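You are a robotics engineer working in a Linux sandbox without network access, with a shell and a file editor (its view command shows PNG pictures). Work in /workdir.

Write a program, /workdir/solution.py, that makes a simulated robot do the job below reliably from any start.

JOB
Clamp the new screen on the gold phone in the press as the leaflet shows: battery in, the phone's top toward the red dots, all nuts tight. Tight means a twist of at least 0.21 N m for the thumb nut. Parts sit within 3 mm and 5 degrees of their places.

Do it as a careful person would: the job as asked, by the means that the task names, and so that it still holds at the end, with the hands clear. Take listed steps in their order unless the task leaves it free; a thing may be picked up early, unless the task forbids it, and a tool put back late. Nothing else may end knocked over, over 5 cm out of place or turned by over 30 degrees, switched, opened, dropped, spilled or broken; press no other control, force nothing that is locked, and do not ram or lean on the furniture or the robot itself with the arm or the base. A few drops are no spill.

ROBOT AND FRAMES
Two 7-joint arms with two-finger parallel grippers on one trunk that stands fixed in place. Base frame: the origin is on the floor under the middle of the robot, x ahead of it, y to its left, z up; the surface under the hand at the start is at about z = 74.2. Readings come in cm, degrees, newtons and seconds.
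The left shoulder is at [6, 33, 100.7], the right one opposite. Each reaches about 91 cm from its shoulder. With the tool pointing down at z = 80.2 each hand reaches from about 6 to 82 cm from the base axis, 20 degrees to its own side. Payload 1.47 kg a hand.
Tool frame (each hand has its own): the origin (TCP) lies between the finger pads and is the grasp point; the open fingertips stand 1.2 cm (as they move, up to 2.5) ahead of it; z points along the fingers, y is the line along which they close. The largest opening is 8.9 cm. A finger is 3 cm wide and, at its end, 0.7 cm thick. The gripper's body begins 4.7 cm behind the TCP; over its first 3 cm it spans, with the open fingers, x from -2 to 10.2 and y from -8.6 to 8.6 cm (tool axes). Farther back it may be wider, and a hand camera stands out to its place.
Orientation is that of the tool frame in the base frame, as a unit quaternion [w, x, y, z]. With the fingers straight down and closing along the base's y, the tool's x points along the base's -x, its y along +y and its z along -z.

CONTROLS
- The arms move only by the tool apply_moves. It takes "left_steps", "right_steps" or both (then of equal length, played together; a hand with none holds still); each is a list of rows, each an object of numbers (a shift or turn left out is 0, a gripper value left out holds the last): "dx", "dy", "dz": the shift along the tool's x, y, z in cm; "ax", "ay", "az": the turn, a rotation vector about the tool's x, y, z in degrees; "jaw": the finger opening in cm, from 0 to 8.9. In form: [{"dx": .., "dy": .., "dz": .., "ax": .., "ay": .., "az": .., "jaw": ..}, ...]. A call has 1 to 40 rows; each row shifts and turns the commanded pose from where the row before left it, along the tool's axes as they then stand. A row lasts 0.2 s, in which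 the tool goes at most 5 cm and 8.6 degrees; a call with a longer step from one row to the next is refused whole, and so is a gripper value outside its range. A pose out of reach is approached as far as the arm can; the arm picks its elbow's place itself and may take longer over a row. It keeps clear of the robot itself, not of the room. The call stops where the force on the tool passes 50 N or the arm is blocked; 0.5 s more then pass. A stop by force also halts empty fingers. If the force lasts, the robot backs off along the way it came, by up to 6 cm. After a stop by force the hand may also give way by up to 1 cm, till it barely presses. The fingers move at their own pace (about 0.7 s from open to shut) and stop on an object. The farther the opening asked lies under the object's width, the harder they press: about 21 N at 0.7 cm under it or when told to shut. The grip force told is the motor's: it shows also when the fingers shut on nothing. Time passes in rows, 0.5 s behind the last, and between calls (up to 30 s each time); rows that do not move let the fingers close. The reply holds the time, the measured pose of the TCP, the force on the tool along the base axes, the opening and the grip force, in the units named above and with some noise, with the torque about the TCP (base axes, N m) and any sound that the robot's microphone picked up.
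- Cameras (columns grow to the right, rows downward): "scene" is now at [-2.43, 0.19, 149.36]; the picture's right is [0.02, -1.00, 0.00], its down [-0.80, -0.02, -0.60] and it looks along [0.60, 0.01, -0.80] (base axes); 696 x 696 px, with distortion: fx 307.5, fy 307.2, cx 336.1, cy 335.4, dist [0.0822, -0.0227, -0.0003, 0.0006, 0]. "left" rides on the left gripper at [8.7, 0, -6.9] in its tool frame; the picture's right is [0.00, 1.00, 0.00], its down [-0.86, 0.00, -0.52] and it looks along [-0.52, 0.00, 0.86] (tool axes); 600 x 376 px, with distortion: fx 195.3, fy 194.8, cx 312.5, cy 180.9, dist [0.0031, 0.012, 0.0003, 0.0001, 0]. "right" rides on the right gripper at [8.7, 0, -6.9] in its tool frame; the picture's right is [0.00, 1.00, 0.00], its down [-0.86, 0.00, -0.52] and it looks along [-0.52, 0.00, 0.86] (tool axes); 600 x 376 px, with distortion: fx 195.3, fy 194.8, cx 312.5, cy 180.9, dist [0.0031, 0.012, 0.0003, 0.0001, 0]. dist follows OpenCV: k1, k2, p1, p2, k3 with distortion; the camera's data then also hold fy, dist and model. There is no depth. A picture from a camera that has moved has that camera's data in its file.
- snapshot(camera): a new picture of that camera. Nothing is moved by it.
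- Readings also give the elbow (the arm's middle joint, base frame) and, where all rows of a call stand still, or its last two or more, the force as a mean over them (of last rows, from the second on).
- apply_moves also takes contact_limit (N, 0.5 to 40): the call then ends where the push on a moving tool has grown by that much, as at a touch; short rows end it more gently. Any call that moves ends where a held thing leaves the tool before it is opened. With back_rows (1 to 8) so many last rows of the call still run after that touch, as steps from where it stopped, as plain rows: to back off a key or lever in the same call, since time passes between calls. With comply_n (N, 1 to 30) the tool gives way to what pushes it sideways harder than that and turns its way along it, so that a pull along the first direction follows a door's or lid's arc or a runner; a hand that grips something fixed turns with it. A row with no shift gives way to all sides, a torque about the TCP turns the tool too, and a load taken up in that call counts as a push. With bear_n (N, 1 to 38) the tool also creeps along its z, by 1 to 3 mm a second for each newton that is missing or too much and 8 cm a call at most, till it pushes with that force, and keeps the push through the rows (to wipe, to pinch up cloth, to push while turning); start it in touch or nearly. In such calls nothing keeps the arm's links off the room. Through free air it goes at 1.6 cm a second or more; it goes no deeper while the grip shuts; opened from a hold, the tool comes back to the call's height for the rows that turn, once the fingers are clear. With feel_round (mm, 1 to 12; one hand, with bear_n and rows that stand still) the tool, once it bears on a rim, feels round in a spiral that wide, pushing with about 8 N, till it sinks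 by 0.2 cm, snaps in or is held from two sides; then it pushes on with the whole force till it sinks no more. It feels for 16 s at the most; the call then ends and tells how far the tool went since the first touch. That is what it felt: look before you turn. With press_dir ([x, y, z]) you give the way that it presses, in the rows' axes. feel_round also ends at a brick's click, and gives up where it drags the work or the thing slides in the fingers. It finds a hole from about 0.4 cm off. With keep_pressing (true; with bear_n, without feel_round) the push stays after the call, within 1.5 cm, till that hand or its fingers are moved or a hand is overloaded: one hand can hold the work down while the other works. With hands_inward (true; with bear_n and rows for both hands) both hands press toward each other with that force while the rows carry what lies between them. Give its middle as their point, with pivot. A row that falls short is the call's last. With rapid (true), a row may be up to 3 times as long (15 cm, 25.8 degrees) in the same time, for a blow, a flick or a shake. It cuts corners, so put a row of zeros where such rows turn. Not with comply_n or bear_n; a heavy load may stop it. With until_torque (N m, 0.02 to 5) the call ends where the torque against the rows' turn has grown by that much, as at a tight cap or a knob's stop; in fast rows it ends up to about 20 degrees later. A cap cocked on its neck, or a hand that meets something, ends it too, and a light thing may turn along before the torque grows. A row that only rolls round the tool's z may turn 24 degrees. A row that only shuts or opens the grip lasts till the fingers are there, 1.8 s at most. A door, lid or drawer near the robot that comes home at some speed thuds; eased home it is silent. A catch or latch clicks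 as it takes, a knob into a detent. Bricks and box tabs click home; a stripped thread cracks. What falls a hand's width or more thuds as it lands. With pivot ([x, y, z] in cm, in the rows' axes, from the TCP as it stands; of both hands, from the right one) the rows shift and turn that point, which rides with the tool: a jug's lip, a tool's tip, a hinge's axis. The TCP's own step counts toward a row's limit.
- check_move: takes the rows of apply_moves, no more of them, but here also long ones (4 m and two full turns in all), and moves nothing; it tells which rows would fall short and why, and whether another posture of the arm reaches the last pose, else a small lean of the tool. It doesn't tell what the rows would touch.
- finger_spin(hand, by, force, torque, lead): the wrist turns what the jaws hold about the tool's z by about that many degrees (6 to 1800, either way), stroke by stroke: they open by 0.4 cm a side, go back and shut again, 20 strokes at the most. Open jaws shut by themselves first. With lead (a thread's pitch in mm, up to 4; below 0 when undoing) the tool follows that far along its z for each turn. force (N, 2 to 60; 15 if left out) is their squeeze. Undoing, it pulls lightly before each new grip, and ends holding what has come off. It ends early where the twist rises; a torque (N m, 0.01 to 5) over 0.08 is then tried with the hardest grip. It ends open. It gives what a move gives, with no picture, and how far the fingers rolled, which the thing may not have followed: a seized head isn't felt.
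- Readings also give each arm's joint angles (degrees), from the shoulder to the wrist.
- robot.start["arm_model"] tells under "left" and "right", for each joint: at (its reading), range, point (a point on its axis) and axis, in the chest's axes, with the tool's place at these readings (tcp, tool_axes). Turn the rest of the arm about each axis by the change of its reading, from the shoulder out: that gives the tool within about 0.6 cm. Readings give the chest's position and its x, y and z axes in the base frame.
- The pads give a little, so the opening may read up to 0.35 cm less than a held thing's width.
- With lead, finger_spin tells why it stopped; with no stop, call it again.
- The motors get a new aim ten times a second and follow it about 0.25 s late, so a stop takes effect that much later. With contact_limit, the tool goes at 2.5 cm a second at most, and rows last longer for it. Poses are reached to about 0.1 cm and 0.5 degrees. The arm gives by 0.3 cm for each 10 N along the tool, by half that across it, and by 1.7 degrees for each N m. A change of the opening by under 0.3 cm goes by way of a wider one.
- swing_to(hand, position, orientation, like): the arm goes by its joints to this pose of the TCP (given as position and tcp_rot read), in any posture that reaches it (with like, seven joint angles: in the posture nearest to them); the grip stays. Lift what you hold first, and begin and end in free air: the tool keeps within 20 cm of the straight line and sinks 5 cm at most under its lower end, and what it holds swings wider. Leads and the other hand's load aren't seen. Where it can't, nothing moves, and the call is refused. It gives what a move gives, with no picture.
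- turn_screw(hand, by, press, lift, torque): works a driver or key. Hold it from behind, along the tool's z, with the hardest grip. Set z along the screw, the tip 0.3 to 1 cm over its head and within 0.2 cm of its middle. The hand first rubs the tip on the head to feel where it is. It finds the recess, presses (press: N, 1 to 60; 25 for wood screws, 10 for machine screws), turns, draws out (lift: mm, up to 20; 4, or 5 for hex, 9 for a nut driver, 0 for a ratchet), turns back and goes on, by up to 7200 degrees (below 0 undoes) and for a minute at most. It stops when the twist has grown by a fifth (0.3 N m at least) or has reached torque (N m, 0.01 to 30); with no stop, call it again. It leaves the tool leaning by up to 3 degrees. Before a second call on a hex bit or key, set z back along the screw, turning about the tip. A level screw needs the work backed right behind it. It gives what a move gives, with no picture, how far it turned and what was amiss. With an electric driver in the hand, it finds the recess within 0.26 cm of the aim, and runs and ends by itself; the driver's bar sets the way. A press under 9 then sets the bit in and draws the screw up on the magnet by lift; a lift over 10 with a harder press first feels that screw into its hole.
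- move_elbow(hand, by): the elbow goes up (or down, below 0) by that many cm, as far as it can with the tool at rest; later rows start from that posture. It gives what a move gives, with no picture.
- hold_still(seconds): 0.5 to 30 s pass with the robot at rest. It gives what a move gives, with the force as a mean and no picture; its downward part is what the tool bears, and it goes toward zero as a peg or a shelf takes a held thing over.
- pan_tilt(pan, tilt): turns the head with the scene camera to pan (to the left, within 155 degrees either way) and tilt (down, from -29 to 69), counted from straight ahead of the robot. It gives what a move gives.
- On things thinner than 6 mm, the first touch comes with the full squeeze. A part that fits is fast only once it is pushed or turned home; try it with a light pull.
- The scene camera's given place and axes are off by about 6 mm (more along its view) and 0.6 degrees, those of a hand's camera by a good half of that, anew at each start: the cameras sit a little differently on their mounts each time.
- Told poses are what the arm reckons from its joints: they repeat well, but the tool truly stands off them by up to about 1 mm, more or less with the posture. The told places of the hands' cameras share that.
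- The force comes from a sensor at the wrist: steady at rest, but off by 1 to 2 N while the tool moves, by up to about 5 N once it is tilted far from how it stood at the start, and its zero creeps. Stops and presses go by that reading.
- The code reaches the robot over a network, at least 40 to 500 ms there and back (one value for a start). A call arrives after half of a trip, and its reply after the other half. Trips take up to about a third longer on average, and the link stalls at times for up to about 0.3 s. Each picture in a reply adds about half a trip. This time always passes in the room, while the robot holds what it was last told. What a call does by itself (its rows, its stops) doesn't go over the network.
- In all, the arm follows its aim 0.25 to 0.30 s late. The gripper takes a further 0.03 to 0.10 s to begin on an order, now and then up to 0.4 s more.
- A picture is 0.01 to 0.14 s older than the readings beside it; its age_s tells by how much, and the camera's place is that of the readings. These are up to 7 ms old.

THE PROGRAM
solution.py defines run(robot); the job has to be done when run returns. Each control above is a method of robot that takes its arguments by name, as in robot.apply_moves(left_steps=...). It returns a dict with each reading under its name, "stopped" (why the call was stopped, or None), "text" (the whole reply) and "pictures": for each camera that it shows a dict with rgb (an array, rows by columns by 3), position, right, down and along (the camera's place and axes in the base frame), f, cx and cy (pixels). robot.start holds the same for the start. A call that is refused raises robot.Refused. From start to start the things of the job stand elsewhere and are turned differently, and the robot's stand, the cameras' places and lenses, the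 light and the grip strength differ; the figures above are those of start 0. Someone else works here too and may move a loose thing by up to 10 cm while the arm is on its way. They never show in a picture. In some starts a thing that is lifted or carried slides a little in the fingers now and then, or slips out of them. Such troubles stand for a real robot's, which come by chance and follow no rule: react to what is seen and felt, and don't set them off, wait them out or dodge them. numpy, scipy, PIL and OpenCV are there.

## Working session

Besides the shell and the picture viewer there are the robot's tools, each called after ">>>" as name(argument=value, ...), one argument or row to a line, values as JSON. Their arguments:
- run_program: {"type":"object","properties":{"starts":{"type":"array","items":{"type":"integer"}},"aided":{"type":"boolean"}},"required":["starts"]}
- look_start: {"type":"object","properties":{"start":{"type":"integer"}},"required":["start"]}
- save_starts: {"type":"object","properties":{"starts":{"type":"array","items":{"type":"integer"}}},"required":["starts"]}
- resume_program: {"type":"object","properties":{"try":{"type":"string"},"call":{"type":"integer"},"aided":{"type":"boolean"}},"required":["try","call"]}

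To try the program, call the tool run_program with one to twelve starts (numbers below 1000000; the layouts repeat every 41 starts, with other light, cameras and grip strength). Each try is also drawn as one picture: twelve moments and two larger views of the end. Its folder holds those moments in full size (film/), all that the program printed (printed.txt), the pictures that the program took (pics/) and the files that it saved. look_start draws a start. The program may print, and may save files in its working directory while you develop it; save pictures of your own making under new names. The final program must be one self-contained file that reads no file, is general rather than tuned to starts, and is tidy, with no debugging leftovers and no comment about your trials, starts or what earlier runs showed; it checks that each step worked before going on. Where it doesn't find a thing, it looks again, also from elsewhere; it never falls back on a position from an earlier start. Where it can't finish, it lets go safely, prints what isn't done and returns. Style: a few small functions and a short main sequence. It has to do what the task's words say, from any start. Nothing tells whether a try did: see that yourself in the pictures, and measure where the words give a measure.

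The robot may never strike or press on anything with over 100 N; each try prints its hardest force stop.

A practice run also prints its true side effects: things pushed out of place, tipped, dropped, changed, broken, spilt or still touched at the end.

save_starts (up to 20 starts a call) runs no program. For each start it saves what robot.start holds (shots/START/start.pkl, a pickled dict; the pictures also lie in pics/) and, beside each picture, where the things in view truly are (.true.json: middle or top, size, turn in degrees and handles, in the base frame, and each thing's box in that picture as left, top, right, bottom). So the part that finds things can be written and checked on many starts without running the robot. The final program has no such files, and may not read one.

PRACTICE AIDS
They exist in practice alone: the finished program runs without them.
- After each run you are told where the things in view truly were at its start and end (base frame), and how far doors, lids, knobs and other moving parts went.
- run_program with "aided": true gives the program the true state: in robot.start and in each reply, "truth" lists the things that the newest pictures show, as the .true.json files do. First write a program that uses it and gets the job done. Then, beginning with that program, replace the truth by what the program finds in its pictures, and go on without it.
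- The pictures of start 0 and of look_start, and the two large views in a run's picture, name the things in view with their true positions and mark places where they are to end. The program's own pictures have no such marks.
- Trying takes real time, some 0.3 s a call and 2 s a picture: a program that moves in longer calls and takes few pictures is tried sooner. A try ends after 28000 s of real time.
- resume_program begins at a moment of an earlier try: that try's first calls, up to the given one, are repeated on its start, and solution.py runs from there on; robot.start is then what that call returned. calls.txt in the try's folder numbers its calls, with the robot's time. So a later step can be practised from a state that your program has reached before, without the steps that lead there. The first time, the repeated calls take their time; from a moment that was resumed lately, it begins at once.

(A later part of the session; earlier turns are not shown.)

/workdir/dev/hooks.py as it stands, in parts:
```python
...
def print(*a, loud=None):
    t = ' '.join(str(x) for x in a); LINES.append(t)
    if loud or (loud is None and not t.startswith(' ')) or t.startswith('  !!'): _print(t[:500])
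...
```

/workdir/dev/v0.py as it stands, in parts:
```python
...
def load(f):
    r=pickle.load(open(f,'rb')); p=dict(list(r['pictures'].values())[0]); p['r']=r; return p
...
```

>>> run_program(
  starts=[20,21,22,23,24,25,26,27,28,29,30,31],
)

```text
start 20: the program ran to its end; ended at 1065 s after 505 calls; force stops 0; side effects: none; picture: runs/043_start20/film.png
truly, at the start (base frame, cm): end stop middle [32.2, -5.2, 75.1], turned -71.0 degrees; end stop middle [38.7, 9.8, 75.1], turned 128.0 degrees; silicone pad middle [49.4, 22.8, 75.8], turned -93.0 degrees; silicone pad middle [65.4, 21.9, 75.8], turned -93.0 degrees; open phone middle [49.9, 31.8, 75.8], turned -93.0 degrees; flat battery pack middle [50.4, 40.8, 75.6], turned -93.0 degrees; new screen middle [65.9, 30.9, 75.7], turned -93.0 degrees; press plate middle [66.4, 39.9, 76.0], turned -93.0 degrees; clamp bar middle [60.7, -28.2, 74.8], turned -180.0 degrees; clamp bar middle [69.7, -4.3, 74.8], turned 29.0 degrees; rubber buffer middle [48.0, -6.0, 74.7], turned -107.0 degrees; rubber buffer middle [60.2, -22.7, 74.7], turned -22.0 degrees; rubber buffer middle [49.9, -19.3, 74.7], turned -167.0 degrees; rubber buffer middle [45.8, -21.6, 74.7], turned 145.0 degrees; thumb nut middle [53.7, -12.3, 74.9], turned -116.0 degrees; thumb nut middle [36.3, -17.3, 74.7], turned 119.0 degrees
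truly, at the end (base frame, cm): end stop middle [51.2, 4.5, 76.5], turned 90.0 degrees; end stop middle [64.9, 4.5, 76.5], turned -90.0 degrees; silicone pad middle [58.1, 4.4, 77.1], turned -90.0 degrees; press plate middle [57.6, 4.5, 78.0], turned -90.0 degrees; clamp bar middle [54.3, 4.6, 79.2], turned -90.0 degrees; clamp bar middle [61.8, 4.5, 79.0], turned 90.0 degrees; rubber buffer middle [61.9, 9.3, 80.1], turned -107.0 degrees; rubber buffer middle [60.2, -22.7, 74.7], turned -22.0 degrees; rubber buffer middle [49.9, -19.3, 74.7], turned -167.0 degrees; rubber buffer middle [45.8, -21.6, 74.7], turned 145.0 degrees; thumb nut middle [53.7, -12.3, 74.9], turned -116.0 degrees; thumb nut middle [36.3, -17.3, 74.7], turned 119.0 degrees; thumb nut middle [64.0, -16.5, 74.9], turned 73.0 degrees; thumb nut middle [74.6, -19.0, 74.9], turned -4.0 degrees; green mended phone middle [50.0, -44.0, 82.2], turned -180.0 degrees; parts board middle [57.9, 31.3, 74.8], turned -93.0 degrees
Trying again: stopped in row 10 (left hand): the held thing left the tool; the commanded pose is now the measured one
Trying again: the fingers did not get the battery
Trying again: the rubber buffer is not where it was seen
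Trying again: the rubber buffer has moved in the fingers
Trying again: no grip reaches the rubber buffer
Trying again: no grip reaches the rubber buffer
Trying again: no grip reaches the rubber buffer
Trying again: no grip reaches the rubber buffer
Trying again: no grip reaches the rubber buffer
Trying again: no grip reaches the rubber buffer
Trying again: no grip reaches the rubber buffer
Trying again: no grip reaches the rubber buffer
Trying again: no grip reaches the rubber buffer
Trying again: no grip reaches the rubber buffer
Trying again: no grip reaches the rubber buffer
Trying again: no grip reaches the rubber buffer
The job is not done: the rubber buffer is not in place. Not yet in place: rubber buffer, rubber buffer, rubber buffer, thumb nut, thumb nut, thumb nut, thumb nut.

start 21: the program ran to its end; ended at 1824 s after 716 calls; force stops 0; side effects: none; picture: runs/043_start21/film.png
truly, at the start (base frame, cm): end stop middle [73.5, 2.4, 75.3], turned 84.0 degrees; end stop middle [37.7, -17.4, 75.1], turned -174.0 degrees; silicone pad middle [49.0, 25.4, 75.7], turned -76.0 degrees; silicone pad middle [64.5, 29.3, 75.7], turned -76.0 degrees; open phone middle [46.8, 34.1, 75.8], turned -76.0 degrees; flat battery pack middle [44.6, 42.9, 75.6], turned -76.0 degrees; new screen middle [62.3, 38.1, 75.6], turned -76.0 degrees; press plate middle [60.1, 46.8, 75.9], turned -76.0 degrees; clamp bar middle [66.3, -8.1, 74.8], turned -87.0 degrees; clamp bar middle [60.4, -7.8, 74.8], turned 72.0 degrees; rubber buffer middle [46.1, -25.9, 74.7], turned 106.0 degrees; rubber buffer middle [44.4, -11.4, 74.5], turned 50.0 degrees; rubber buffer middle [79.8, -18.6, 74.5], turned -92.0 degrees; rubber buffer middle [37.0, 0.5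, 74.5], turned 153.0 degrees; thumb nut middle [44.5, 5.7, 74.7], turned 138.0 degrees; thumb nut middle [61.0, -20.4, 74.9], turned 110.0 degrees
truly, at the end (base frame, cm): end stop middle [64.9, 9.5, 76.5], turned -90.0 degrees; end stop middle [51.2, 9.5, 76.5], turned 90.0 degrees; press plate middle [58.1, 9.5, 77.8], turned -90.0 degrees; clamp bar middle [54.2, 9.6, 78.9], turned -90.0 degrees; clamp bar middle [61.8, 9.6, 78.9], turned 90.0 degrees; thumb nut middle [61.8, 14.3, 81.2], turned -136.0 degrees; thumb nut middle [54.2, 4.7, 81.2], turned -117.0 degrees; thumb nut middle [61.8, 4.7, 81.2], turned 92.0 degrees; thumb nut middle [54.2, 14.3, 81.2], turned -1.0 degrees; green mended phone middle [50.0, -39.0, 82.2], turned -180.0 degrees; parts board middle [54.5, 36.1, 74.8], turned -76.0 degrees; purple mended phone middle [54.0, -39.0, 82.2], turned -180.0 degrees; red mended phone middle [58.0, -39.0, 82.2], turned -180.0 degrees; blue mended phone middle [62.0, -39.0, 82.2], turned -180.0 degrees; phone stand middle [58.0, -39.0, 75.9], turned -90.0 degrees; yellow mended phone middle [66.0, -39.0, 82.2], turned -180.0 degrees
Trying again: the end stop is not where it was seen
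Trying again: the held thing has left the fingers
Trying again: stopped in row 9 (left hand): the held thing left the tool; the commanded pose is now the measured one
Trying again: stopped in row 7 (right hand): the held thing left the tool; the commanded pose is now the measured one

start 22: the program ran to its end; ended at 1499 s after 605 calls; force stops 0; side effects: none; picture: runs/043_start22/film.png
truly, at the start (base frame, cm): end stop middle [30.6, -12.9, 75.1], turned -42.0 degrees; end stop middle [53.2, -14.7, 75.3], turned -124.0 degrees; silicone pad middle [41.0, 20.6, 75.6], turned -85.0 degrees; silicone pad middle [56.9, 21.9, 75.7], turned -85.0 degrees; open phone middle [40.3, 29.6, 75.7], turned -85.0 degrees; flat battery pack middle [39.5, 38.6, 75.6], turned -85.0 degrees; new screen middle [56.2, 30.9, 75.6], turned -85.0 degrees; press plate middle [55.5, 39.9, 76.0], turned -85.0 degrees; clamp bar middle [73.7, 11.0, 74.8], turned 87.0 degrees; clamp bar middle [77.1, -25.2, 74.8], turned -60.0 degrees; rubber buffer middle [67.0, -9.8, 74.7], turned 31.0 degrees; rubber buffer middle [64.7, -14.8, 74.7], turned -118.0 degrees; rubber buffer middle [38.6, -1.5, 74.5], turned -165.0 degrees; rubber buffer middle [46.2, -21.5, 74.7], turned 28.0 degrees; thumb nut middle [60.8, -20.3, 74.9], turned -133.0 degrees; thumb nut middle [68.8, -5.4, 74.9], turned 93.0 degrees
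truly, at the end (base frame, cm): end stop middle [51.1, 4.5, 76.5], turned 90.0 degrees; end stop middle [64.9, 4.5, 76.5], turned -90.0 degrees; silicone pad middle [58.0, 4.5, 77.1], turned -90.0 degrees; silicone pad middle [58.0, 4.5, 75.6], turned -90.0 degrees; open phone middle [57.9, 4.5, 76.2], turned -90.0 degrees; new screen middle [58.0, 4.5, 76.7], turned -90.0 degrees; press plate middle [58.1, 4.5, 77.8], turned -90.0 degrees; clamp bar middle [61.8, 4.5, 78.9], turned 90.0 degrees; clamp bar middle [54.2, 4.6, 78.9], turned 90.0 degrees; rubber buffer middle [54.3, -0.3, 80.0], turned -165.0 degrees; thumb nut middle [61.8, -0.3, 81.2], turned -32.0 degrees; thumb nut middle [61.8, 9.3, 81.2], turned 179.0 degrees; thumb nut middle [54.2, 9.3, 81.2], turned -67.0 degrees; thumb nut middle [54.2, -0.3, 81.2], turned -164.0 degrees; green mended phone middle [50.0, -44.0, 82.2], turned -180.0 degrees; purple mended phone middle [54.0, -44.0, 82.2], turned -180.0 degrees
Trying again: the end stop is not where it was seen

start 23: the program ran to its end; ended at 1898 s after 656 calls; force stops 0; side effects: none; picture: runs/043_start23/film.png
truly, at the start (base frame, cm): end stop middle [68.2, -23.3, 75.3], turned -138.0 degrees; end stop middle [39.3, -40.4, 75.1], turned -68.0 degrees; silicone pad middle [40.4, 12.2, 75.6], turned -104.0 degrees; silicone pad middle [56.0, 8.4, 75.7], turned -104.0 degrees; open phone middle [42.6, 20.9, 75.7], turned -104.0 degrees; flat battery pack middle [44.7, 29.7, 75.6], turned -104.0 degrees; new screen middle [58.1, 17.2, 75.6], turned -104.0 degrees; press plate middle [60.2, 25.9, 76.0], turned -104.0 degrees; clamp bar middle [58.7, -30.6, 74.8], turned -108.0 degrees; clamp bar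 middle [74.5, -45.8, 74.8], turned 88.0 degrees; rubber buffer middle [35.8, -32.5, 74.5], turned -168.0 degrees; rubber buffer middle [46.9, -16.4, 74.7], turned 122.0 degrees; rubber buffer middle [52.4, -14.3, 74.7], turned 149.0 degrees; rubber buffer middle [68.5, -5.1, 74.7], turned -58.0 degrees; thumb nut middle [50.8, -33.5, 74.9], turned -15.0 degrees; thumb nut middle [37.9, -15.4, 74.7], turned 77.0 degrees
truly, at the end (base frame, cm): end stop middle [64.9, -5.5, 76.5], turned -90.0 degrees; end stop middle [51.1, -5.5, 76.5], turned 90.0 degrees; press plate middle [58.0, -5.5, 77.8], turned -90.0 degrees; clamp bar middle [61.8, -5.4, 78.9], turned -90.0 degrees; clamp bar middle [54.2, -5.4, 78.9], turned -90.0 degrees; rubber buffer middle [61.9, -10.3, 80.0], turned 125.0 degrees; thumb nut middle [54.2, -0.7, 81.2], turned 72.0 degrees; thumb nut middle [54.2, -10.3, 81.2], turned 150.0 degrees; thumb nut middle [61.8, -0.7, 81.2], turned 23.0 degrees; thumb nut middle [61.8, -10.3, 81.2], turned 56.0 degrees; green mended phone middle [50.0, -54.0, 82.2], turned -180.0 degrees; purple mended phone middle [54.0, -54.0, 82.2], turned -180.0 degrees; parts board middle [50.3, 19.0, 74.8], turned -104.0 degrees; red mended phone middle [58.0, -54.0, 82.2], turned -180.0 degrees; blue mended phone middle [62.0, -54.0, 82.2], turned -180.0 degrees; phone stand middle [58.0, -54.0, 75.9], turned -90.0 degrees
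Trying again: stopped in row 9 (right hand): the held thing left the tool; the commanded pose is now the measured one

start 24: the simulator could not run this start; take another

start 25: the program ran to its end; ended at 1448 s after 571 calls; force stops 0; side effects: none; picture: runs/043_start25/film.png
truly, at the start (base frame, cm): end stop middle [71.4, -4.3, 75.3], turned -98.0 degrees; end stop middle [39.1, -22.2, 75.1], turned -19.0 degrees; silicone pad middle [41.7, 15.1, 75.7], turned -108.0 degrees; silicone pad middle [57.0, 10.2, 75.7], turned -108.0 degrees; open phone middle [44.5, 23.7, 75.7], turned -108.0 degrees; flat battery pack middle [47.3, 32.2, 75.6], turned -108.0 degrees; new screen middle [59.7, 18.8, 75.6], turned -108.0 degrees; press plate middle [62.5, 27.3, 76.0], turned -108.0 degrees; clamp bar middle [59.1, -22.9, 74.8], turned 172.0 degrees; clamp bar middle [75.4, -34.4, 74.8], turned -24.0 degrees; rubber buffer middle [47.1, -33.3, 74.7], turned -132.0 degrees; rubber buffer middle [65.3, -44.4, 74.7], turned -33.0 degrees; rubber buffer middle [65.6, -16.7, 74.7], turned 103.0 degrees; rubber buffer middle [47.1, -11.8, 74.7], turned -105.0 degrees; thumb nut middle [35.1, -40.5, 74.7], turned 147.0 degrees; thumb nut middle [48.0, -43.2, 74.7], turned -75.0 degrees
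truly, at the end (base frame, cm): end stop middle [64.9, -5.5, 76.5], turned -90.0 degrees; end stop middle [51.1, -5.5, 76.5], turned 90.0 degrees; press plate middle [58.1, -5.5, 77.8], turned -90.0 degrees; clamp bar middle [61.8, -5.4, 78.9], turned -90.0 degrees; clamp bar middle [54.3, -5.4, 78.9], turned 90.0 degrees; rubber buffer middle [61.9, -10.3, 80.0], turned -116.0 degrees; rubber buffer middle [61.8, -0.7, 80.0], turned 103.0 degrees; rubber buffer middle [54.3, -10.3, 80.0], turned -105.0 degrees; thumb nut middle [54.2, -0.7, 81.2], turned -111.0 degrees; thumb nut middle [61.8, -10.3, 81.2], turned 9.0 degrees; thumb nut middle [61.8, -0.7, 81.2], turned -31.0 degrees; thumb nut middle [54.2, -10.3, 81.2], turned -69.0 degrees; green mended phone middle [50.0, -54.0, 82.2], turned -180.0 degrees; parts board middle [52.1, 21.2, 74.8], turned -108.0 degrees; purple mended phone middle [54.0, -54.0, 82.2], turned -180.0 degrees; red mended phone middle [58.0, -54.0, 82.2], turned -180.0 degrees

start 26: the program ran to its end; ended at 1646 s after 633 calls; force stops 0; side effects: none; picture: runs/043_start26/film.png
truly, at the start (base frame, cm): end stop middle [50.5, -14.0, 75.3], turned -111.0 degrees; end stop middle [37.8, -0.9, 75.1], turned -145.0 degrees; silicone pad middle [50.1, 15.5, 75.7], turned -88.0 degrees; silicone pad middle [66.1, 15.9, 75.7], turned -88.0 degrees; open phone middle [49.8, 24.5, 75.8], turned -88.0 degrees; flat battery pack middle [49.6, 33.5, 75.7], turned -88.0 degrees; new screen middle [65.8, 24.9, 75.6], turned -88.0 degrees; press plate middle [65.6, 33.9, 76.0], turned -88.0 degrees; clamp bar middle [65.9, -12.5, 74.8], turned -164.0 degrees; clamp bar middle [33.2, -14.3, 74.6], turned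 -42.0 degrees; rubber buffer middle [71.8, -4.3, 74.7], turned 64.0 degrees; rubber buffer middle [35.8, -30.7, 74.5], turned -89.0 degrees; rubber buffer middle [46.0, 1.5, 74.7], turned 48.0 degrees; rubber buffer middle [59.1, -22.5, 74.7], turned 178.0 degrees; thumb nut middle [46.6, -3.7, 74.9], turned 91.0 degrees; thumb nut middle [69.3, -18.6, 74.9], turned 108.0 degrees
truly, at the end (base frame, cm): end stop middle [64.9, -0.5, 76.5], turned -90.0 degrees; end stop middle [51.2, -0.5, 76.5], turned 90.0 degrees; silicone pad middle [58.1, -0.6, 77.1], turned -90.0 degrees; press plate middle [58.0, -0.5, 77.8], turned -90.0 degrees; clamp bar middle [61.8, -0.4, 78.9], turned -91.0 degrees; clamp bar middle [54.1, -0.5, 78.9], turned 90.0 degrees; rubber buffer middle [61.8, 4.3, 80.0], turned 65.0 degrees; rubber buffer middle [54.2, 4.4, 80.0], turned -98.0 degrees; rubber buffer middle [54.2, -5.3, 80.0], turned 60.0 degrees; rubber buffer middle [61.7, -5.3, 80.0], turned -167.0 degrees; thumb nut middle [61.8, 4.3, 81.2], turned 152.0 degrees; thumb nut middle [54.2, -5.3, 81.2], turned -167.0 degrees; thumb nut middle [54.2, 4.3, 81.2], turned -166.0 degrees; thumb nut middle [61.8, -5.3, 81.2], turned -164.0 degrees; green mended phone middle [50.0, -49.0, 82.2], turned -180.0 degrees; parts board middle [57.8, 24.7, 74.8], turned -88.0 degrees
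Trying again: stopped in row 8 (right hand): the held thing left the tool; the commanded pose is now the measured one

start 27: the program ran to its end; ended at 1078 s after 436 calls; force stops 0; side effects: none; picture: runs/043_start27/film.png
truly, at the start (base frame, cm): end stop middle [64.9, -23.5, 75.3], turned -178.0 degrees; end stop middle [76.3, 9.0, 75.3], turned -141.0 degrees; silicone pad middle [52.1, 25.9, 75.7], turned -102.0 degrees; silicone pad middle [67.7, 22.4, 75.7], turned -102.0 degrees; open phone middle [54.0, 34.7, 75.8], turned -102.0 degrees; flat battery pack middle [55.9, 43.4, 75.7], turned -102.0 degrees; new screen middle [69.6, 31.2, 75.6], turned -102.0 degrees; press plate middle [71.6, 40.0, 76.0], turned -102.0 degrees; clamp bar middle [48.0, -1.6, 74.7], turned 169.0 degrees; clamp bar middle [40.4, -11.8, 74.6], turned -95.0 degrees; rubber buffer middle [74.7, -11.9, 74.7], turned 60.0 degrees; rubber buffer middle [58.8, -4.2, 74.7], turned -25.0 degrees; rubber buffer middle [76.5, -22.2, 74.7], turned 80.0 degrees; rubber buffer middle [58.7, -17.4, 74.7], turned -105.0 degrees; thumb nut middle [62.8, -11.7, 74.9], turned -78.0 degrees; thumb nut middle [67.6, -0.9, 74.9], turned 14.0 degrees
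truly, at the end (base frame, cm): end stop middle [56.1, 9.5, 76.5], turned 90.0 degrees; end stop middle [69.9, 9.6, 76.5], turned -90.0 degrees; silicone pad middle [63.0, 9.5, 77.1], turned -90.0 degrees; silicone pad middle [63.0, 9.5, 75.6], turned -90.0 degrees; open phone middle [63.0, 9.5, 76.2], turned -90.0 degrees; new screen middle [63.1, 9.5, 76.7], turned -90.0 degrees; press plate middle [63.0, 9.6, 77.8], turned -90.0 degrees; clamp bar middle [66.8, 9.5, 78.9], turned 90.0 degrees; clamp bar middle [59.2, 9.6, 78.9], turned -90.0 degrees; rubber buffer middle [74.7, -11.9, 74.7], turned 60.0 degrees; rubber buffer middle [58.8, -4.2, 74.7], turned -25.0 degrees; rubber buffer middle [76.5, -22.2, 74.7], turned 80.0 degrees; rubber buffer middle [58.7, -17.4, 74.7], turned -105.0 degrees; thumb nut middle [62.8, -11.7, 74.9], turned -78.0 degrees; thumb nut middle [67.6, -0.9, 74.9], turned 14.0 degrees; thumb nut middle [52.3, 6.6, 75.0], turned -64.0 degrees
Trying again: the held thing has left the fingers
Trying again: stopped in row 1 (left hand): the held thing left the tool; the commanded pose is now the measured one
Trying again: stopped in row 4 (left hand): the held thing left the tool; the commanded pose is now the measured one
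Trying again: the clamp bar is not where it was seen
Trying again: no grip reaches the rubber buffer
Trying again: no grip reaches the rubber buffer
Trying again: no grip reaches the rubber buffer
Trying again: no grip reaches the rubber buffer
Trying again: no grip reaches the rubber buffer
Trying again: no grip reaches the rubber buffer
Trying again: no grip reaches the rubber buffer
Trying again: no grip reaches the rubber buffer
Trying again: no grip reaches the rubber buffer
Trying again: no grip reaches the rubber buffer
Trying again: no grip reaches the rubber buffer
Trying again: no grip reaches the rubber buffer
The job is not done: the rubber buffer is not in place. Not yet in place: rubber buffer, rubber buffer, rubber buffer, rubber buffer, thumb nut, thumb nut, thumb nut, thumb nut.

start 28: the program ran to its end; ended at 1587 s after 651 calls; force stops 0; side effects: none; picture: runs/043_start28/film.png
truly, at the start (base frame, cm): end stop middle [47.8, 0.1, 75.1], turned -76.0 degrees; end stop middle [76.9, 12.7, 75.3], turned 19.0 degrees; silicone pad middle [53.9, 30.9, 75.7], turned -113.0 degrees; silicone pad middle [68.7, 24.7, 75.7], turned -113.0 degrees; open phone middle [57.4, 39.2, 75.7], turned -113.0 degrees; flat battery pack middle [60.9, 47.5, 75.6], turned -113.0 degrees; new screen middle [72.2, 33.0, 75.6], turned -113.0 degrees; press plate middle [75.7, 41.3, 76.0], turned -113.0 degrees; clamp bar middle [66.2, -12.0, 74.8], turned 63.0 degrees; clamp bar middle [57.0, -23.2, 74.8], turned -12.0 degrees; rubber buffer middle [78.2, -5.5, 74.7], turned -156.0 degrees; rubber buffer middle [53.4, -6.4, 74.7], turned -106.0 degrees; rubber buffer middle [73.9, -30.2, 74.7], turned 148.0 degrees; rubber buffer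 middle [75.8, -0.6, 74.7], turned -102.0 degrees; thumb nut middle [44.9, -12.1, 74.7], turned 5.0 degrees; thumb nut middle [69.5, -0.6, 74.9], turned -164.0 degrees
truly, at the end (base frame, cm): end stop middle [56.1, 9.5, 76.5], turned 90.0 degrees; end stop middle [69.9, 9.6, 76.5], turned -90.0 degrees; press plate middle [63.0, 9.5, 77.8], turned -90.0 degrees; clamp bar middle [66.9, 9.4, 78.9], turned -90.0 degrees; clamp bar middle [59.2, 9.6, 78.9], turned 90.0 degrees; rubber buffer middle [66.8, 4.7, 80.0], turned -135.0 degrees; rubber buffer middle [59.2, 4.7, 80.0], turned -97.0 degrees; rubber buffer middle [59.3, 14.3, 80.0], turned -122.0 degrees; thumb nut middle [59.2, 14.3, 81.2], turned 103.0 degrees; thumb nut middle [59.2, 4.7, 81.2], turned -64.0 degrees; thumb nut middle [66.8, 4.7, 81.2], turned -96.0 degrees; thumb nut middle [66.8, 14.3, 81.2], turned -34.0 degrees; green mended phone middle [55.0, -39.0, 82.2], turned -180.0 degrees; parts board middle [64.8, 36.1, 74.8], turned -113.0 degrees; purple mended phone middle [59.0, -39.0, 82.2], turned -180.0 degrees; red mended phone middle [63.0, -39.0, 82.2], turned -180.0 degrees

start 29: the program ran to its end; ended at 1734 s after 672 calls; force stops 0; side effects: none; picture: runs/043_start29/film.png
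truly, at the start (base frame, cm): end stop middle [49.7, -27.1, 75.3], turned -9.0 degrees; end stop middle [66.0, -16.5, 75.3], turned -164.0 degrees; silicone pad middle [48.2, 16.3, 75.6], turned -94.0 degrees; silicone pad middle [64.1, 15.1, 75.7], turned -94.0 degrees; open phone middle [48.9, 25.3, 75.7], turned -94.0 degrees; flat battery pack middle [49.5, 34.3, 75.6], turned -94.0 degrees; new screen middle [64.8, 24.1, 75.6], turned -94.0 degrees; press plate middle [65.5, 33.1, 76.0], turned -94.0 degrees; clamp bar middle [87.5, -39.0, 74.6], turned 118.0 degrees; clamp bar middle [74.9, -19.3, 74.8], turned -94.0 degrees; rubber buffer middle [71.3, -10.1, 74.7], turned 74.0 degrees; rubber buffer middle [51.1, -19.2, 74.7], turned -1.0 degrees; rubber buffer middle [67.6, -37.5, 74.6], turned -113.0 degrees; rubber buffer middle [44.2, -33.2, 74.5], turned 42.0 degrees; thumb nut middle [78.6, -30.8, 74.9], turned -56.0 degrees; thumb nut middle [57.7, -31.5, 74.9], turned -58.0 degrees
truly, at the end (base frame, cm): end stop middle [56.1, -0.5, 76.5], turned 90.0 degrees; end stop middle [69.9, -0.5, 76.5], turned -90.0 degrees; silicone pad middle [63.1, -0.5, 77.1], turned -90.0 degrees; press plate middle [62.9, -0.5, 77.8], turned -90.0 degrees; clamp bar middle [59.1, -0.4, 78.9], turned -90.0 degrees; clamp bar middle [66.8, -0.4, 78.9], turned -90.0 degrees; rubber buffer middle [66.8, 4.3, 80.0], turned -28.0 degrees; rubber buffer middle [59.2, -5.3, 80.0], turned -3.0 degrees; rubber buffer middle [66.9, -5.2, 80.0], turned -97.0 degrees; rubber buffer middle [59.2, 4.3, 80.0], turned 51.0 degrees; thumb nut middle [59.2, 4.3, 81.2], turned 57.0 degrees; thumb nut middle [66.8, -5.3, 81.2], turned 29.0 degrees; thumb nut middle [59.2, -5.3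, 81.2], turned -4.0 degrees; thumb nut middle [66.8, 4.3, 81.2], turned -63.0 degrees; green mended phone middle [55.0, -49.0, 82.2], turned -180.0 degrees; purple mended phone middle [59.0, -49.0, 82.2], turned -180.0 degrees
Trying again: the clamp bar is not where it was seen

start 30: the program ran to its end; ended at 1696 s after 610 calls; force stops 0; side effects: none; picture: runs/043_start30/film.png
truly, at the start (base frame, cm): end stop middle [38.7, 8.4, 75.1], turned -7.0 degrees; end stop middle [60.0, -10.3, 75.3], turned -70.0 degrees; silicone pad middle [48.9, 23.7, 75.7], turned -90.0 degrees; silicone pad middle [64.9, 23.7, 75.7], turned -90.0 degrees; open phone middle [48.9, 32.7, 75.7], turned -90.0 degrees; flat battery pack middle [48.9, 41.7, 75.6], turned -90.0 degrees; new screen middle [64.9, 32.7, 75.6], turned -90.0 degrees; press plate middle [64.9, 41.7, 76.0], turned -90.0 degrees; clamp bar middle [69.6, -13.4, 74.8], turned -88.0 degrees; clamp bar middle [66.0, -28.1, 74.8], turned 176.0 degrees; rubber buffer middle [74.9, -28.8, 74.7], turned 157.0 degrees; rubber buffer middle [66.4, 1.6, 74.7], turned 70.0 degrees; rubber buffer middle [38.9, -4.6, 74.5], turned -37.0 degrees; rubber buffer middle [61.2, -2.9, 74.7], turned -6.0 degrees; thumb nut middle [53.2, -11.7, 74.9], turned 32.0 degrees; thumb nut middle [43.1, 1.7, 74.7], turned 65.0 degrees
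truly, at the end (base frame, cm): end stop middle [51.2, 9.5, 76.5], turned 90.0 degrees; end stop middle [64.8, 9.5, 76.5], turned -90.0 degrees; press plate middle [58.0, 9.5, 77.8], turned -90.0 degrees; clamp bar middle [61.8, 9.6, 78.9], turned -90.0 degrees; clamp bar middle [54.2, 9.6, 78.9], turned -90.0 degrees; thumb nut middle [54.2, 14.3, 81.2], turned 120.0 degrees; thumb nut middle [54.2, 4.7, 81.2], turned 150.0 degrees; thumb nut middle [61.8, 14.3, 81.2], turned 37.0 degrees; thumb nut middle [61.8, 4.7, 81.2], turned 10.0 degrees; green mended phone middle [50.0, -39.0, 82.2], turned -180.0 degrees; purple mended phone middle [54.0, -39.0, 82.2], turned -180.0 degrees; parts board middle [56.9, 32.7, 74.8], turned -90.0 degrees; red mended phone middle [58.0, -39.0, 82.2], turned -180.0 degrees; blue mended phone middle [62.0, -39.0, 82.2], turned -180.0 degrees; phone stand middle [58.0, -39.0, 75.9], turned -90.0 degrees; yellow mended phone middle [66.0, -39.0, 82.2], turned -180.0 degrees

start 31: the program ran to its end; ended at 1772 s after 658 calls; force stops 0; side effects: none; picture: runs/043_start31/film.png
truly, at the start (base frame, cm): end stop middle [51.6, -20.7, 75.3], turned -86.0 degrees; end stop middle [36.1, -6.1, 75.1], turned 73.0 degrees; silicone pad middle [39.0, 34.9, 75.6], turned -110.0 degrees; silicone pad middle [54.1, 29.5, 75.7], turned -110.0 degrees; open phone middle [42.0, 43.3, 75.7], turned -110.0 degrees; flat battery pack middle [45.0, 51.8, 75.6], turned -110.0 degrees; new screen middle [57.1, 38.0, 75.6], turned -110.0 degrees; press plate middle [60.1, 46.5, 76.0], turned -110.0 degrees; clamp bar middle [70.5, 15.7, 74.8], turned 98.0 degrees; clamp bar middle [38.2, 1.7, 74.6], turned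 -170.0 degrees; rubber buffer middle [70.9, 3.7, 74.7], turned 70.0 degrees; rubber buffer middle [37.2, 11.6, 74.5], turned -133.0 degrees; rubber buffer middle [68.8, -20.8, 74.7], turned -175.0 degrees; rubber buffer middle [65.8, -13.0, 74.7], turned 177.0 degrees; thumb nut middle [52.6, -6.6, 74.9], turned 39.0 degrees; thumb nut middle [83.0, -19.7, 74.7], turned 12.0 degrees
truly, at the end (base frame, cm): end stop middle [51.1, 14.6, 76.5], turned 91.0 degrees; end stop middle [64.9, 14.6, 76.5], turned -90.0 degrees; press plate middle [58.0, 14.6, 77.8], turned -90.0 degrees; clamp bar middle [61.8, 14.4, 78.9], turned 90.0 degrees; clamp bar middle [54.2, 14.6, 78.9], turned -89.0 degrees; rubber buffer middle [54.3, 9.7, 80.0], turned -133.0 degrees; rubber buffer middle [54.1, 19.3, 80.0], turned 128.0 degrees; rubber buffer middle [61.9, 9.7, 80.0], turned 174.0 degrees; thumb nut middle [54.2, 9.7, 81.2], turned 96.0 degrees; thumb nut middle [54.2, 19.3, 81.2], turned -171.0 degrees; thumb nut middle [61.8, 9.7, 81.2], turned 133.0 degrees; thumb nut middle [61.8, 19.3, 81.2], turned 162.0 degrees; green mended phone middle [50.0, -34.0, 82.2], turned -180.0 degrees; purple mended phone middle [54.0, -34.0, 82.2], turned -180.0 degrees; parts board middle [49.6, 40.7, 74.8], turned -110.0 degrees; red mended phone middle [58.0, -34.0, 82.2], turned -180.0 degrees
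```

```bash
cd /workdir; uptime; ls -la --time-style=full-iso runs/043_*/printed.txt | awk '{print $7,$9}' | cut -c1-8,19-; ls runs/043_start20/pics | wc -l; ls runs/043_start20/pics | tail -3; head -c 600 runs/043_start20/pics/$(ls runs/043_start20/pics | grep json | tail -1); echo; tail -3 runs/043_start20/calls.txt
```

```text
 10:42:20 up 19:19,  0 users,  load average: 0.11, 0.89, 1.46
10:35:44 runs/043_start20/printed.txt
08:31:50 runs/043_start21/printed.txt
08:15:01 runs/043_start22/printed.txt
08:13:36 runs/043_start23/printed.txt
09:08:46 runs/043_start24/printed.txt
08:08:46 runs/043_start25/printed.txt
08:25:19 runs/043_start26/printed.txt
10:40:10 runs/043_start27/printed.txt
08:08:43 runs/043_start28/printed.txt
08:21:02 runs/043_start29/printed.txt
08:10:02 runs/043_start30/printed.txt
08:08:46 runs/043_start31/printed.txt
222
553_right.png
556_right.json
556_right.png
{"position": [51.81, -14.24, 99.96], "right": [-0.0082, -1.0, 0.0007], "down": [-0.9809, 0.0082, 0.1942], "along": [-0.1942, 0.001, -0.981], "f": 195.3, "cx": 312.5, "cy": 180.9, "fy": 194.8, "dist": [0.0031, 0.012, 0.0003, 0.0001, 0], "model": "radial", "age_s": 0.106}
503 1031.1 s snapshot
504 1064.1 s apply_moves
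505 1065.4 s swing_to
```

View /workdir/runs/043_start20/film.png

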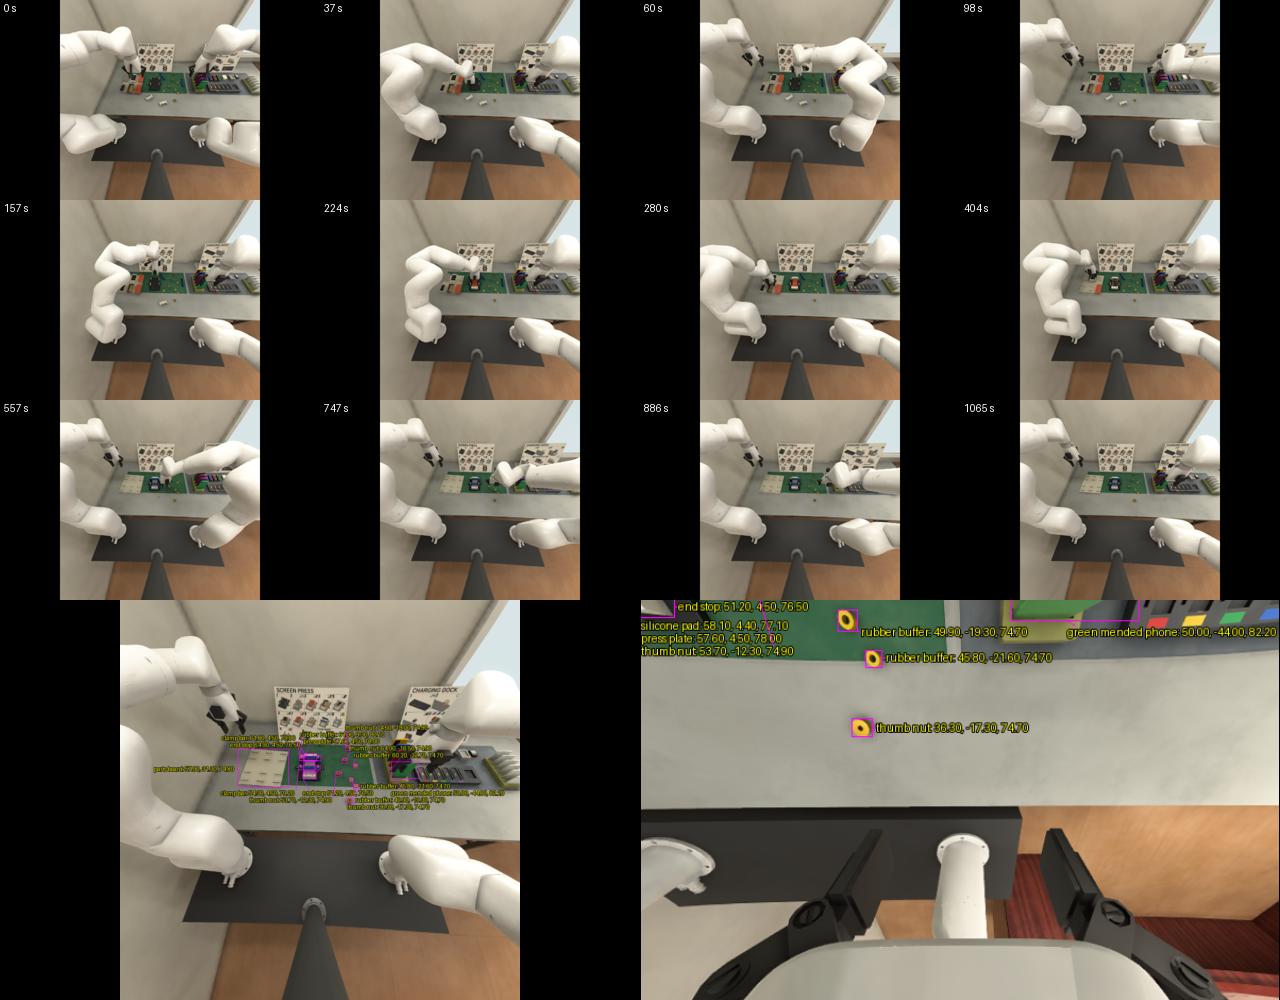

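View /workdir/runs/043_start27/film.png

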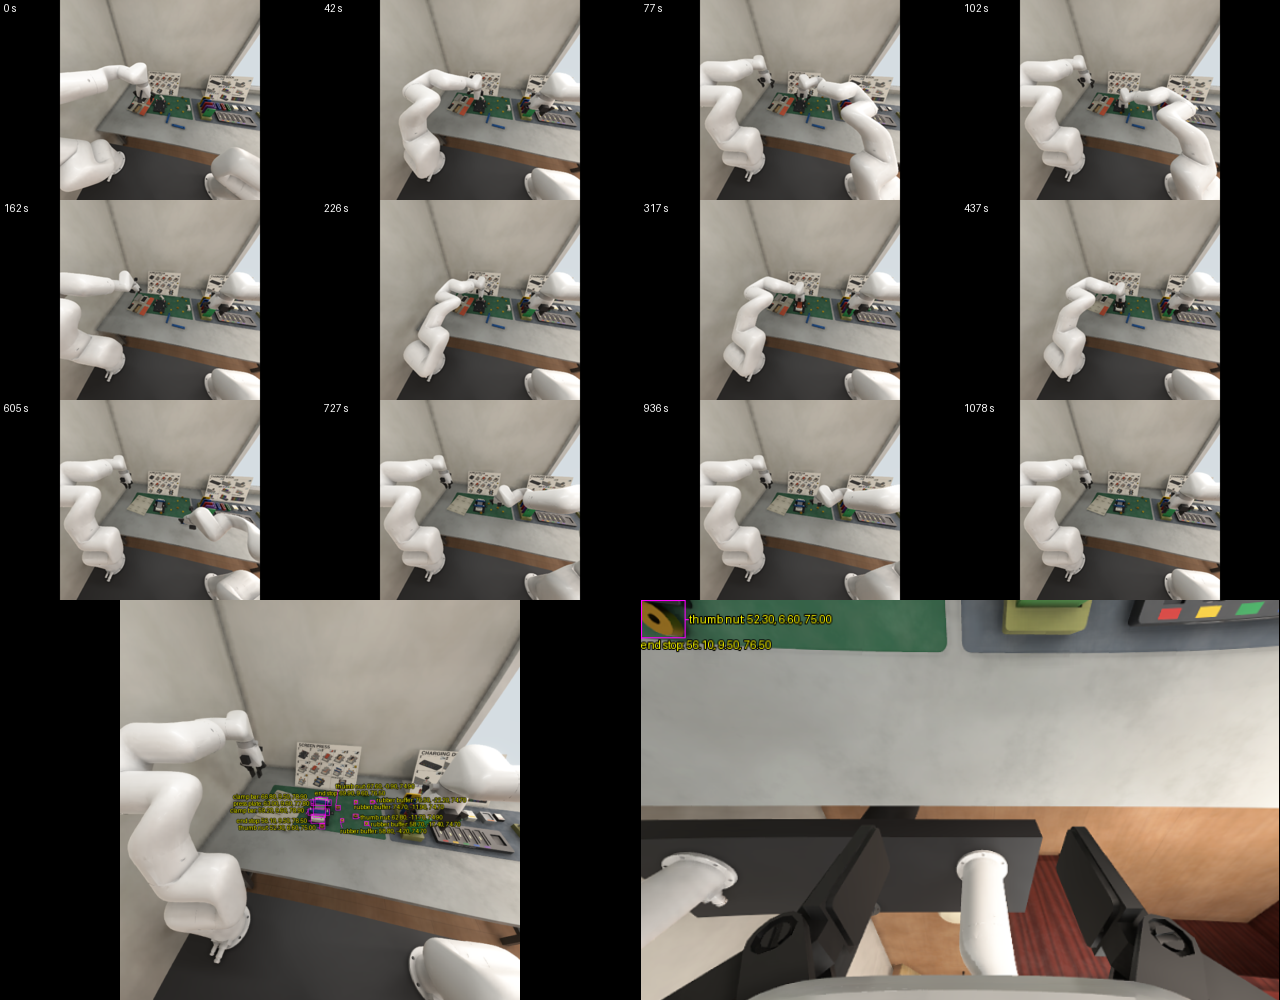

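```bash
cd /workdir && python - <<'E'
import pickle,glob,json,os,numpy as np
zs=[]
for d in sorted(glob.glob('runs/041_*')+glob.glob('runs/038_*')):
    L=pickle.load(open(d+'/log.pkl','rb'))
    zs+=[round(float(p[2,3]),2) for n,p,m in L['states'][-1][1]['placed'] if n=='clamp bar']
print('measured bar tops',sorted(zs))
for f in sorted(glob.glob('runs/043_start20/pics/*_left.json'),key=lambda f:int(os.path.basename(f).split('_')[0]))[-14:]:
    j=json.load(open(f)); print(os.path.basename(f),j['position'],np.round(j['right'],1))
E
grep -h "inserted\|in_hand.*press plate\|check_seat.*press plate" runs/041_*/log.txt | grep -A1 "in_hand.*press plate" | grep -v "^--" | cut -c1-110 | head -24; grep -h "check_seat.*press plate" runs/041_*/log.txt runs/038_*/log.txt | sed 's/.*plate//' | cut -c1-80
```

```text
measured bar tops [3.98, 3.98, 3.99, 4.0, 4.0, 4.0, 4.01, 4.01, 4.01, 4.01, 4.01, 4.01, 4.01, 4.02, 4.03, 4.03, 4.03, 4.03, 4.03, 4.04, 4.04, 4.04, 4.04, 4.04, 4.04, 4.04, 4.04, 4.04, 4.05, 4.05, 4.05, 4.05, 4.05, 4.06, 4.06, 4.06, 4.07, 4.07, 4.07, 4.08, 4.08, 4.08, 4.08, 4.09, 4.09, 4.11, 4.12, 4.12]
296_left.json [66.38, 3.36, 90.4] [-0. -1.  0.]
299_left.json [74.72, 30.06, 89.59] [-0.1 -1.   0. ]
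302_left.json [74.69, 30.25, 85.49] [-0.1 -1.  -0. ]
310_left.json [66.88, 4.18, 87.53] [-0. -1. -0.]
316_left.json [66.91, 4.25, 87.28] [-0. -1.  0.]
322_left.json [66.95, 4.21, 90.22] [-0. -1. -0.]
326_left.json [58.15, 22.22, 89.58] [-0.1 -1.   0. ]
329_left.json [58.2, 22.14, 85.64] [-0.1 -1.   0. ]
336_left.json [66.83, 4.24, 87.56] [-0. -1. -0.]
344_left.json [66.98, 4.23, 90.6] [-0. -1. -0.]
348_left.json [75.22, 39.12, 89.73] [-0.1 -1.  -0. ]
351_left.json [75.02, 39.39, 85.96] [-0.1 -1.  -0. ]
359_left.json [66.86, 4.3, 87.72] [-0. -1.  0.]
367_left.json [66.7, 4.35, 91.23] [-0. -1.  0.]
    fit in_hand [284] press plate q0.82 [-0.05  0.01  4.03  0.05] d[ 0.   -0.05 -0.02] [-0.2  0.2  0.1]
  inserted [ 0.06  0.08  4.19 -0.15  0.  ]
    fit in_hand [277] press plate q0.82 [ 0.01 -0.02  4.05 -0.02] d[-0.   -0.06  0.03] [-0.   0.1  0.3]
  inserted [-0.06  0.04  4.16 -0.18  0.11]
    fit in_hand [260] press plate q0.78 [-0.14  0.06  4.07 -0.23] d[-0.08  0.05 -0.07] [-0.1  0.  -0.2]
  inserted [ 0.08  0.04  4.22 -0.02  0.36]
    fit in_hand [258] press plate q0.64 [-0.06  0.05  4.11 -0.52] d[-0.02 -0.    0.03] [-0.1 -0.4 -0.1]
    best in_hand [258] press plate q0.72 [ 0.24  0.04  4.08 -0.33  1.03] d[ 0.29 -0.01 -0.  ] [-0.  -1.   0.1]
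  inserted [-0.26  0.04  4.23 -0.33  1.15]
    fit in_hand [248] press plate q0.69 [-0.08  0.15  4.07 -0.13] d[-0.05  0.07 -0.03] [ 0.1  0.2 -0.4]
    best in_hand [248] press plate q0.69 [-0.08  0.15  4.07 -0.13  0.29] d[-0.05  0.07 -0.03] [ 0.1  0.2 -0.4]
  inserted [ 0.11 -0.07  4.1   0.22  0.11]
    fit in_hand [292] press plate q0.77 [-0.05  0.12  4.1  -0.11] d[0.04 0.11 0.02] [-0.3  0.   0. ]
  inserted [-0.03 -0.14  4.09 -0.02  0.57]
    fit in_hand [328] press plate q0.73 [-0.07  0.01  4.12 -0.22] d[-0.07  0.1   0.  ] [-0.1 -0.3  0.2]
  inserted [ 0.13 -0.06  4.13 -0.34  0.62]
    fit in_hand [272] press plate q0.88 [ 0.08 -0.01  4.19 -0.24] d[ 0.05 -0.02  0.05] [-0.3  0.3 -0.4]
  inserted [-0.08  0.07  4.12  0.11  0.41]
    fit in_hand [250] press plate q0.85 [-0.04  0.21  4.18  0.33] d[-0.01  0.08  0.06] [-0.3 -0.1  0.2]
  inserted [-0.   -0.09  4.13  0.16  0.34]
    fit in_hand [257] press plate q0.86 [-0.01  0.04  4.13 -0.23] d[0.   0.01 0.03] [-0.3  0.7 -0.1]
  inserted [ 0.05 -0.06  4.22 -0.11  0.41]
    fit in_hand [249] press plate q0.80 [-0.01  0.11  4.12 -0.31] d[-0.02  0.02  0.03] [-0.3 -0.1 -0.1]
  inserted [-0.02 -0.08  4.01 -0.23  0.65]
 q1.00 [0.1  0.02 2.84 0.19] d[ 0.08  0.04 -0.06] [-0.3  0.4  0.2]
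 q0.95 [ 0.07  0.    2.88 -0.27] d[ 0.03  0.   -0.02] [-0.5  0.1 -0.3]
 q1.00 [ 0.07  0.05  2.84 -0.1 ] d[ 0.07  0.06 -0.02] [-0.   0.3 -0.1]
 q0.93 [ 0.15  0.01  2.92 -0.02] d[0.17 0.02 0.02] [-0.1  1.7 -0. ]
 q0.97 [ 0.07 -0.    2.89  0.04] d[0.07 0.01 0.01] [-0.5 -0.2  0. ]
 q0.93 [ 0.01 -0.07  2.85  0.04] d[ 0.01 -0.05  0.  ] [0.  0.1 0.1]
 q0.72 [ 0.01  0.02  2.93 -0.07] d[-0.01  0.04  0.03] [-0.1 -0.4 -0.1]
 q0.95 [0.2  0.01 2.93 0.03] d[0.19 0.05 0.02] [-0.2  1.3 -0. ]
 q0.97 [ 0.04 -0.02  2.82  0.21] d[ 0.07  0.01 -0.06] [-0.   0.7  0.2]
 q0.93 [ 0.04 -0.03  2.9  -0.1 ] d[ 0.02 -0.01 -0.01] [-0.1  0.2 -0.1]
 q0.93 [-0.02 -0.01  2.85 -0.19] d[-0.03 -0.01 -0.03] [-0.5  0.3 -0.2]
 q0.95 [ 0.04  0.03  2.89 -0.16] d[0.04 0.04 0.  ] [-0.3 -0.3 -0.1]
 q0.90 [0.11 0.01 2.9  0.07] d[ 0.09  0.01 -0.01] [-0.2  0.1  0.1]
 q0.90 [-0.   -0.12  2.89 -0.22] d[ 0.02 -0.05  0.02] [-0.5  0.1 -0.1]
 q1.00 [0.02 0.   2.87 0.45] d[ 0.01  0.02 -0.01] [-0.2 -0.3  0.5]
 q0.93 [ 0.03 -0.    2.87  0.05] d[ 0.03 -0.01 -0.02] [-0.3 -0.1  0.1]
 q0.93 [ 0.1  -0.06  2.82  0.15] d[ 0.07 -0.05 -0.07] [-0.   0.3  0.1]
 q0.97 [ 0.2  -0.01  2.89 -0.14] d[0.19 0.   0.  ] [-0.3  1.5 -0.1]
 q0.85 [ 0.06 -0.02  2.93 -0.04] d[ 0.03 -0.01  0.03] [-0.3 -0.4 -0. ]
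 q0.93 [ 0.03 -0.02  2.86 -0.09] d[ 0.02 -0.03 -0.02] [ 0.1  0.2 -0.1]
 q0.95 [ 0.09 -0.11  2.83  0.22] d[ 0.09 -0.08 -0.05] [-0.3  0.3  0.2]
 q0.80 [-0.03 -0.06  2.88  0.48] d[-0.03 -0.06 -0.02] [-0.2 -0.2  0.4]
 q0.97 [ 0.09 -0.05  2.9  -0.19] d[ 0.07 -0.04 -0.02] [-0.2  0.  -0.2]
 q0.95 [ 0.05 -0.05  2.86 -0.25] d[ 0.03 -0.01 -0.05] [-0.2 -0.1 -0.2]
```

```bash
cd /workdir && python - <<'E'
import cv2,numpy as np
ims=[cv2.resize(cv2.imread(f'runs/043_start20/pics/{n}_left.png')[0:300,170:460],None,fx=2.2,fy=2.2,interpolation=cv2.INTER_CUBIC) for n in (351,359,367)]
cv2.imwrite('ov.png',np.hstack(ims))
E
awk '$1>=300 && $1<=330' runs/043_start20/calls.txt | tr '\n' ';' | cut -c1-900
```

```text
300 440.7 s apply_moves;301 444.3 s apply_moves;302 445.4 s apply_moves;303 446.6 s apply_moves;304 447.7 s apply_moves;305 447.8 s snapshot;306 449.1 s apply_moves;307 452.9 s apply_moves;308 452.9 s snapshot;309 453.8 s apply_moves;310 456.0 s apply_moves;311 456.0 s snapshot;312 456.9 s apply_moves;313 457.7 s apply_moves;314 459.7 s apply_moves;315 461.6 s apply_moves;316 462.9 s apply_moves;317 466.9 s apply_moves;318 467.9 s apply_moves;319 467.9 s snapshot;320 471.4 s apply_moves;321 472.2 s apply_moves;322 474.9 s apply_moves;323 476.1 s apply_moves;324 477.2 s apply_moves;325 478.2 s apply_moves;326 478.2 s snapshot;327 479.9 s apply_moves;328 483.7 s apply_moves;329 484.6 s swing_to;330 489.8 s apply_moves;
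```

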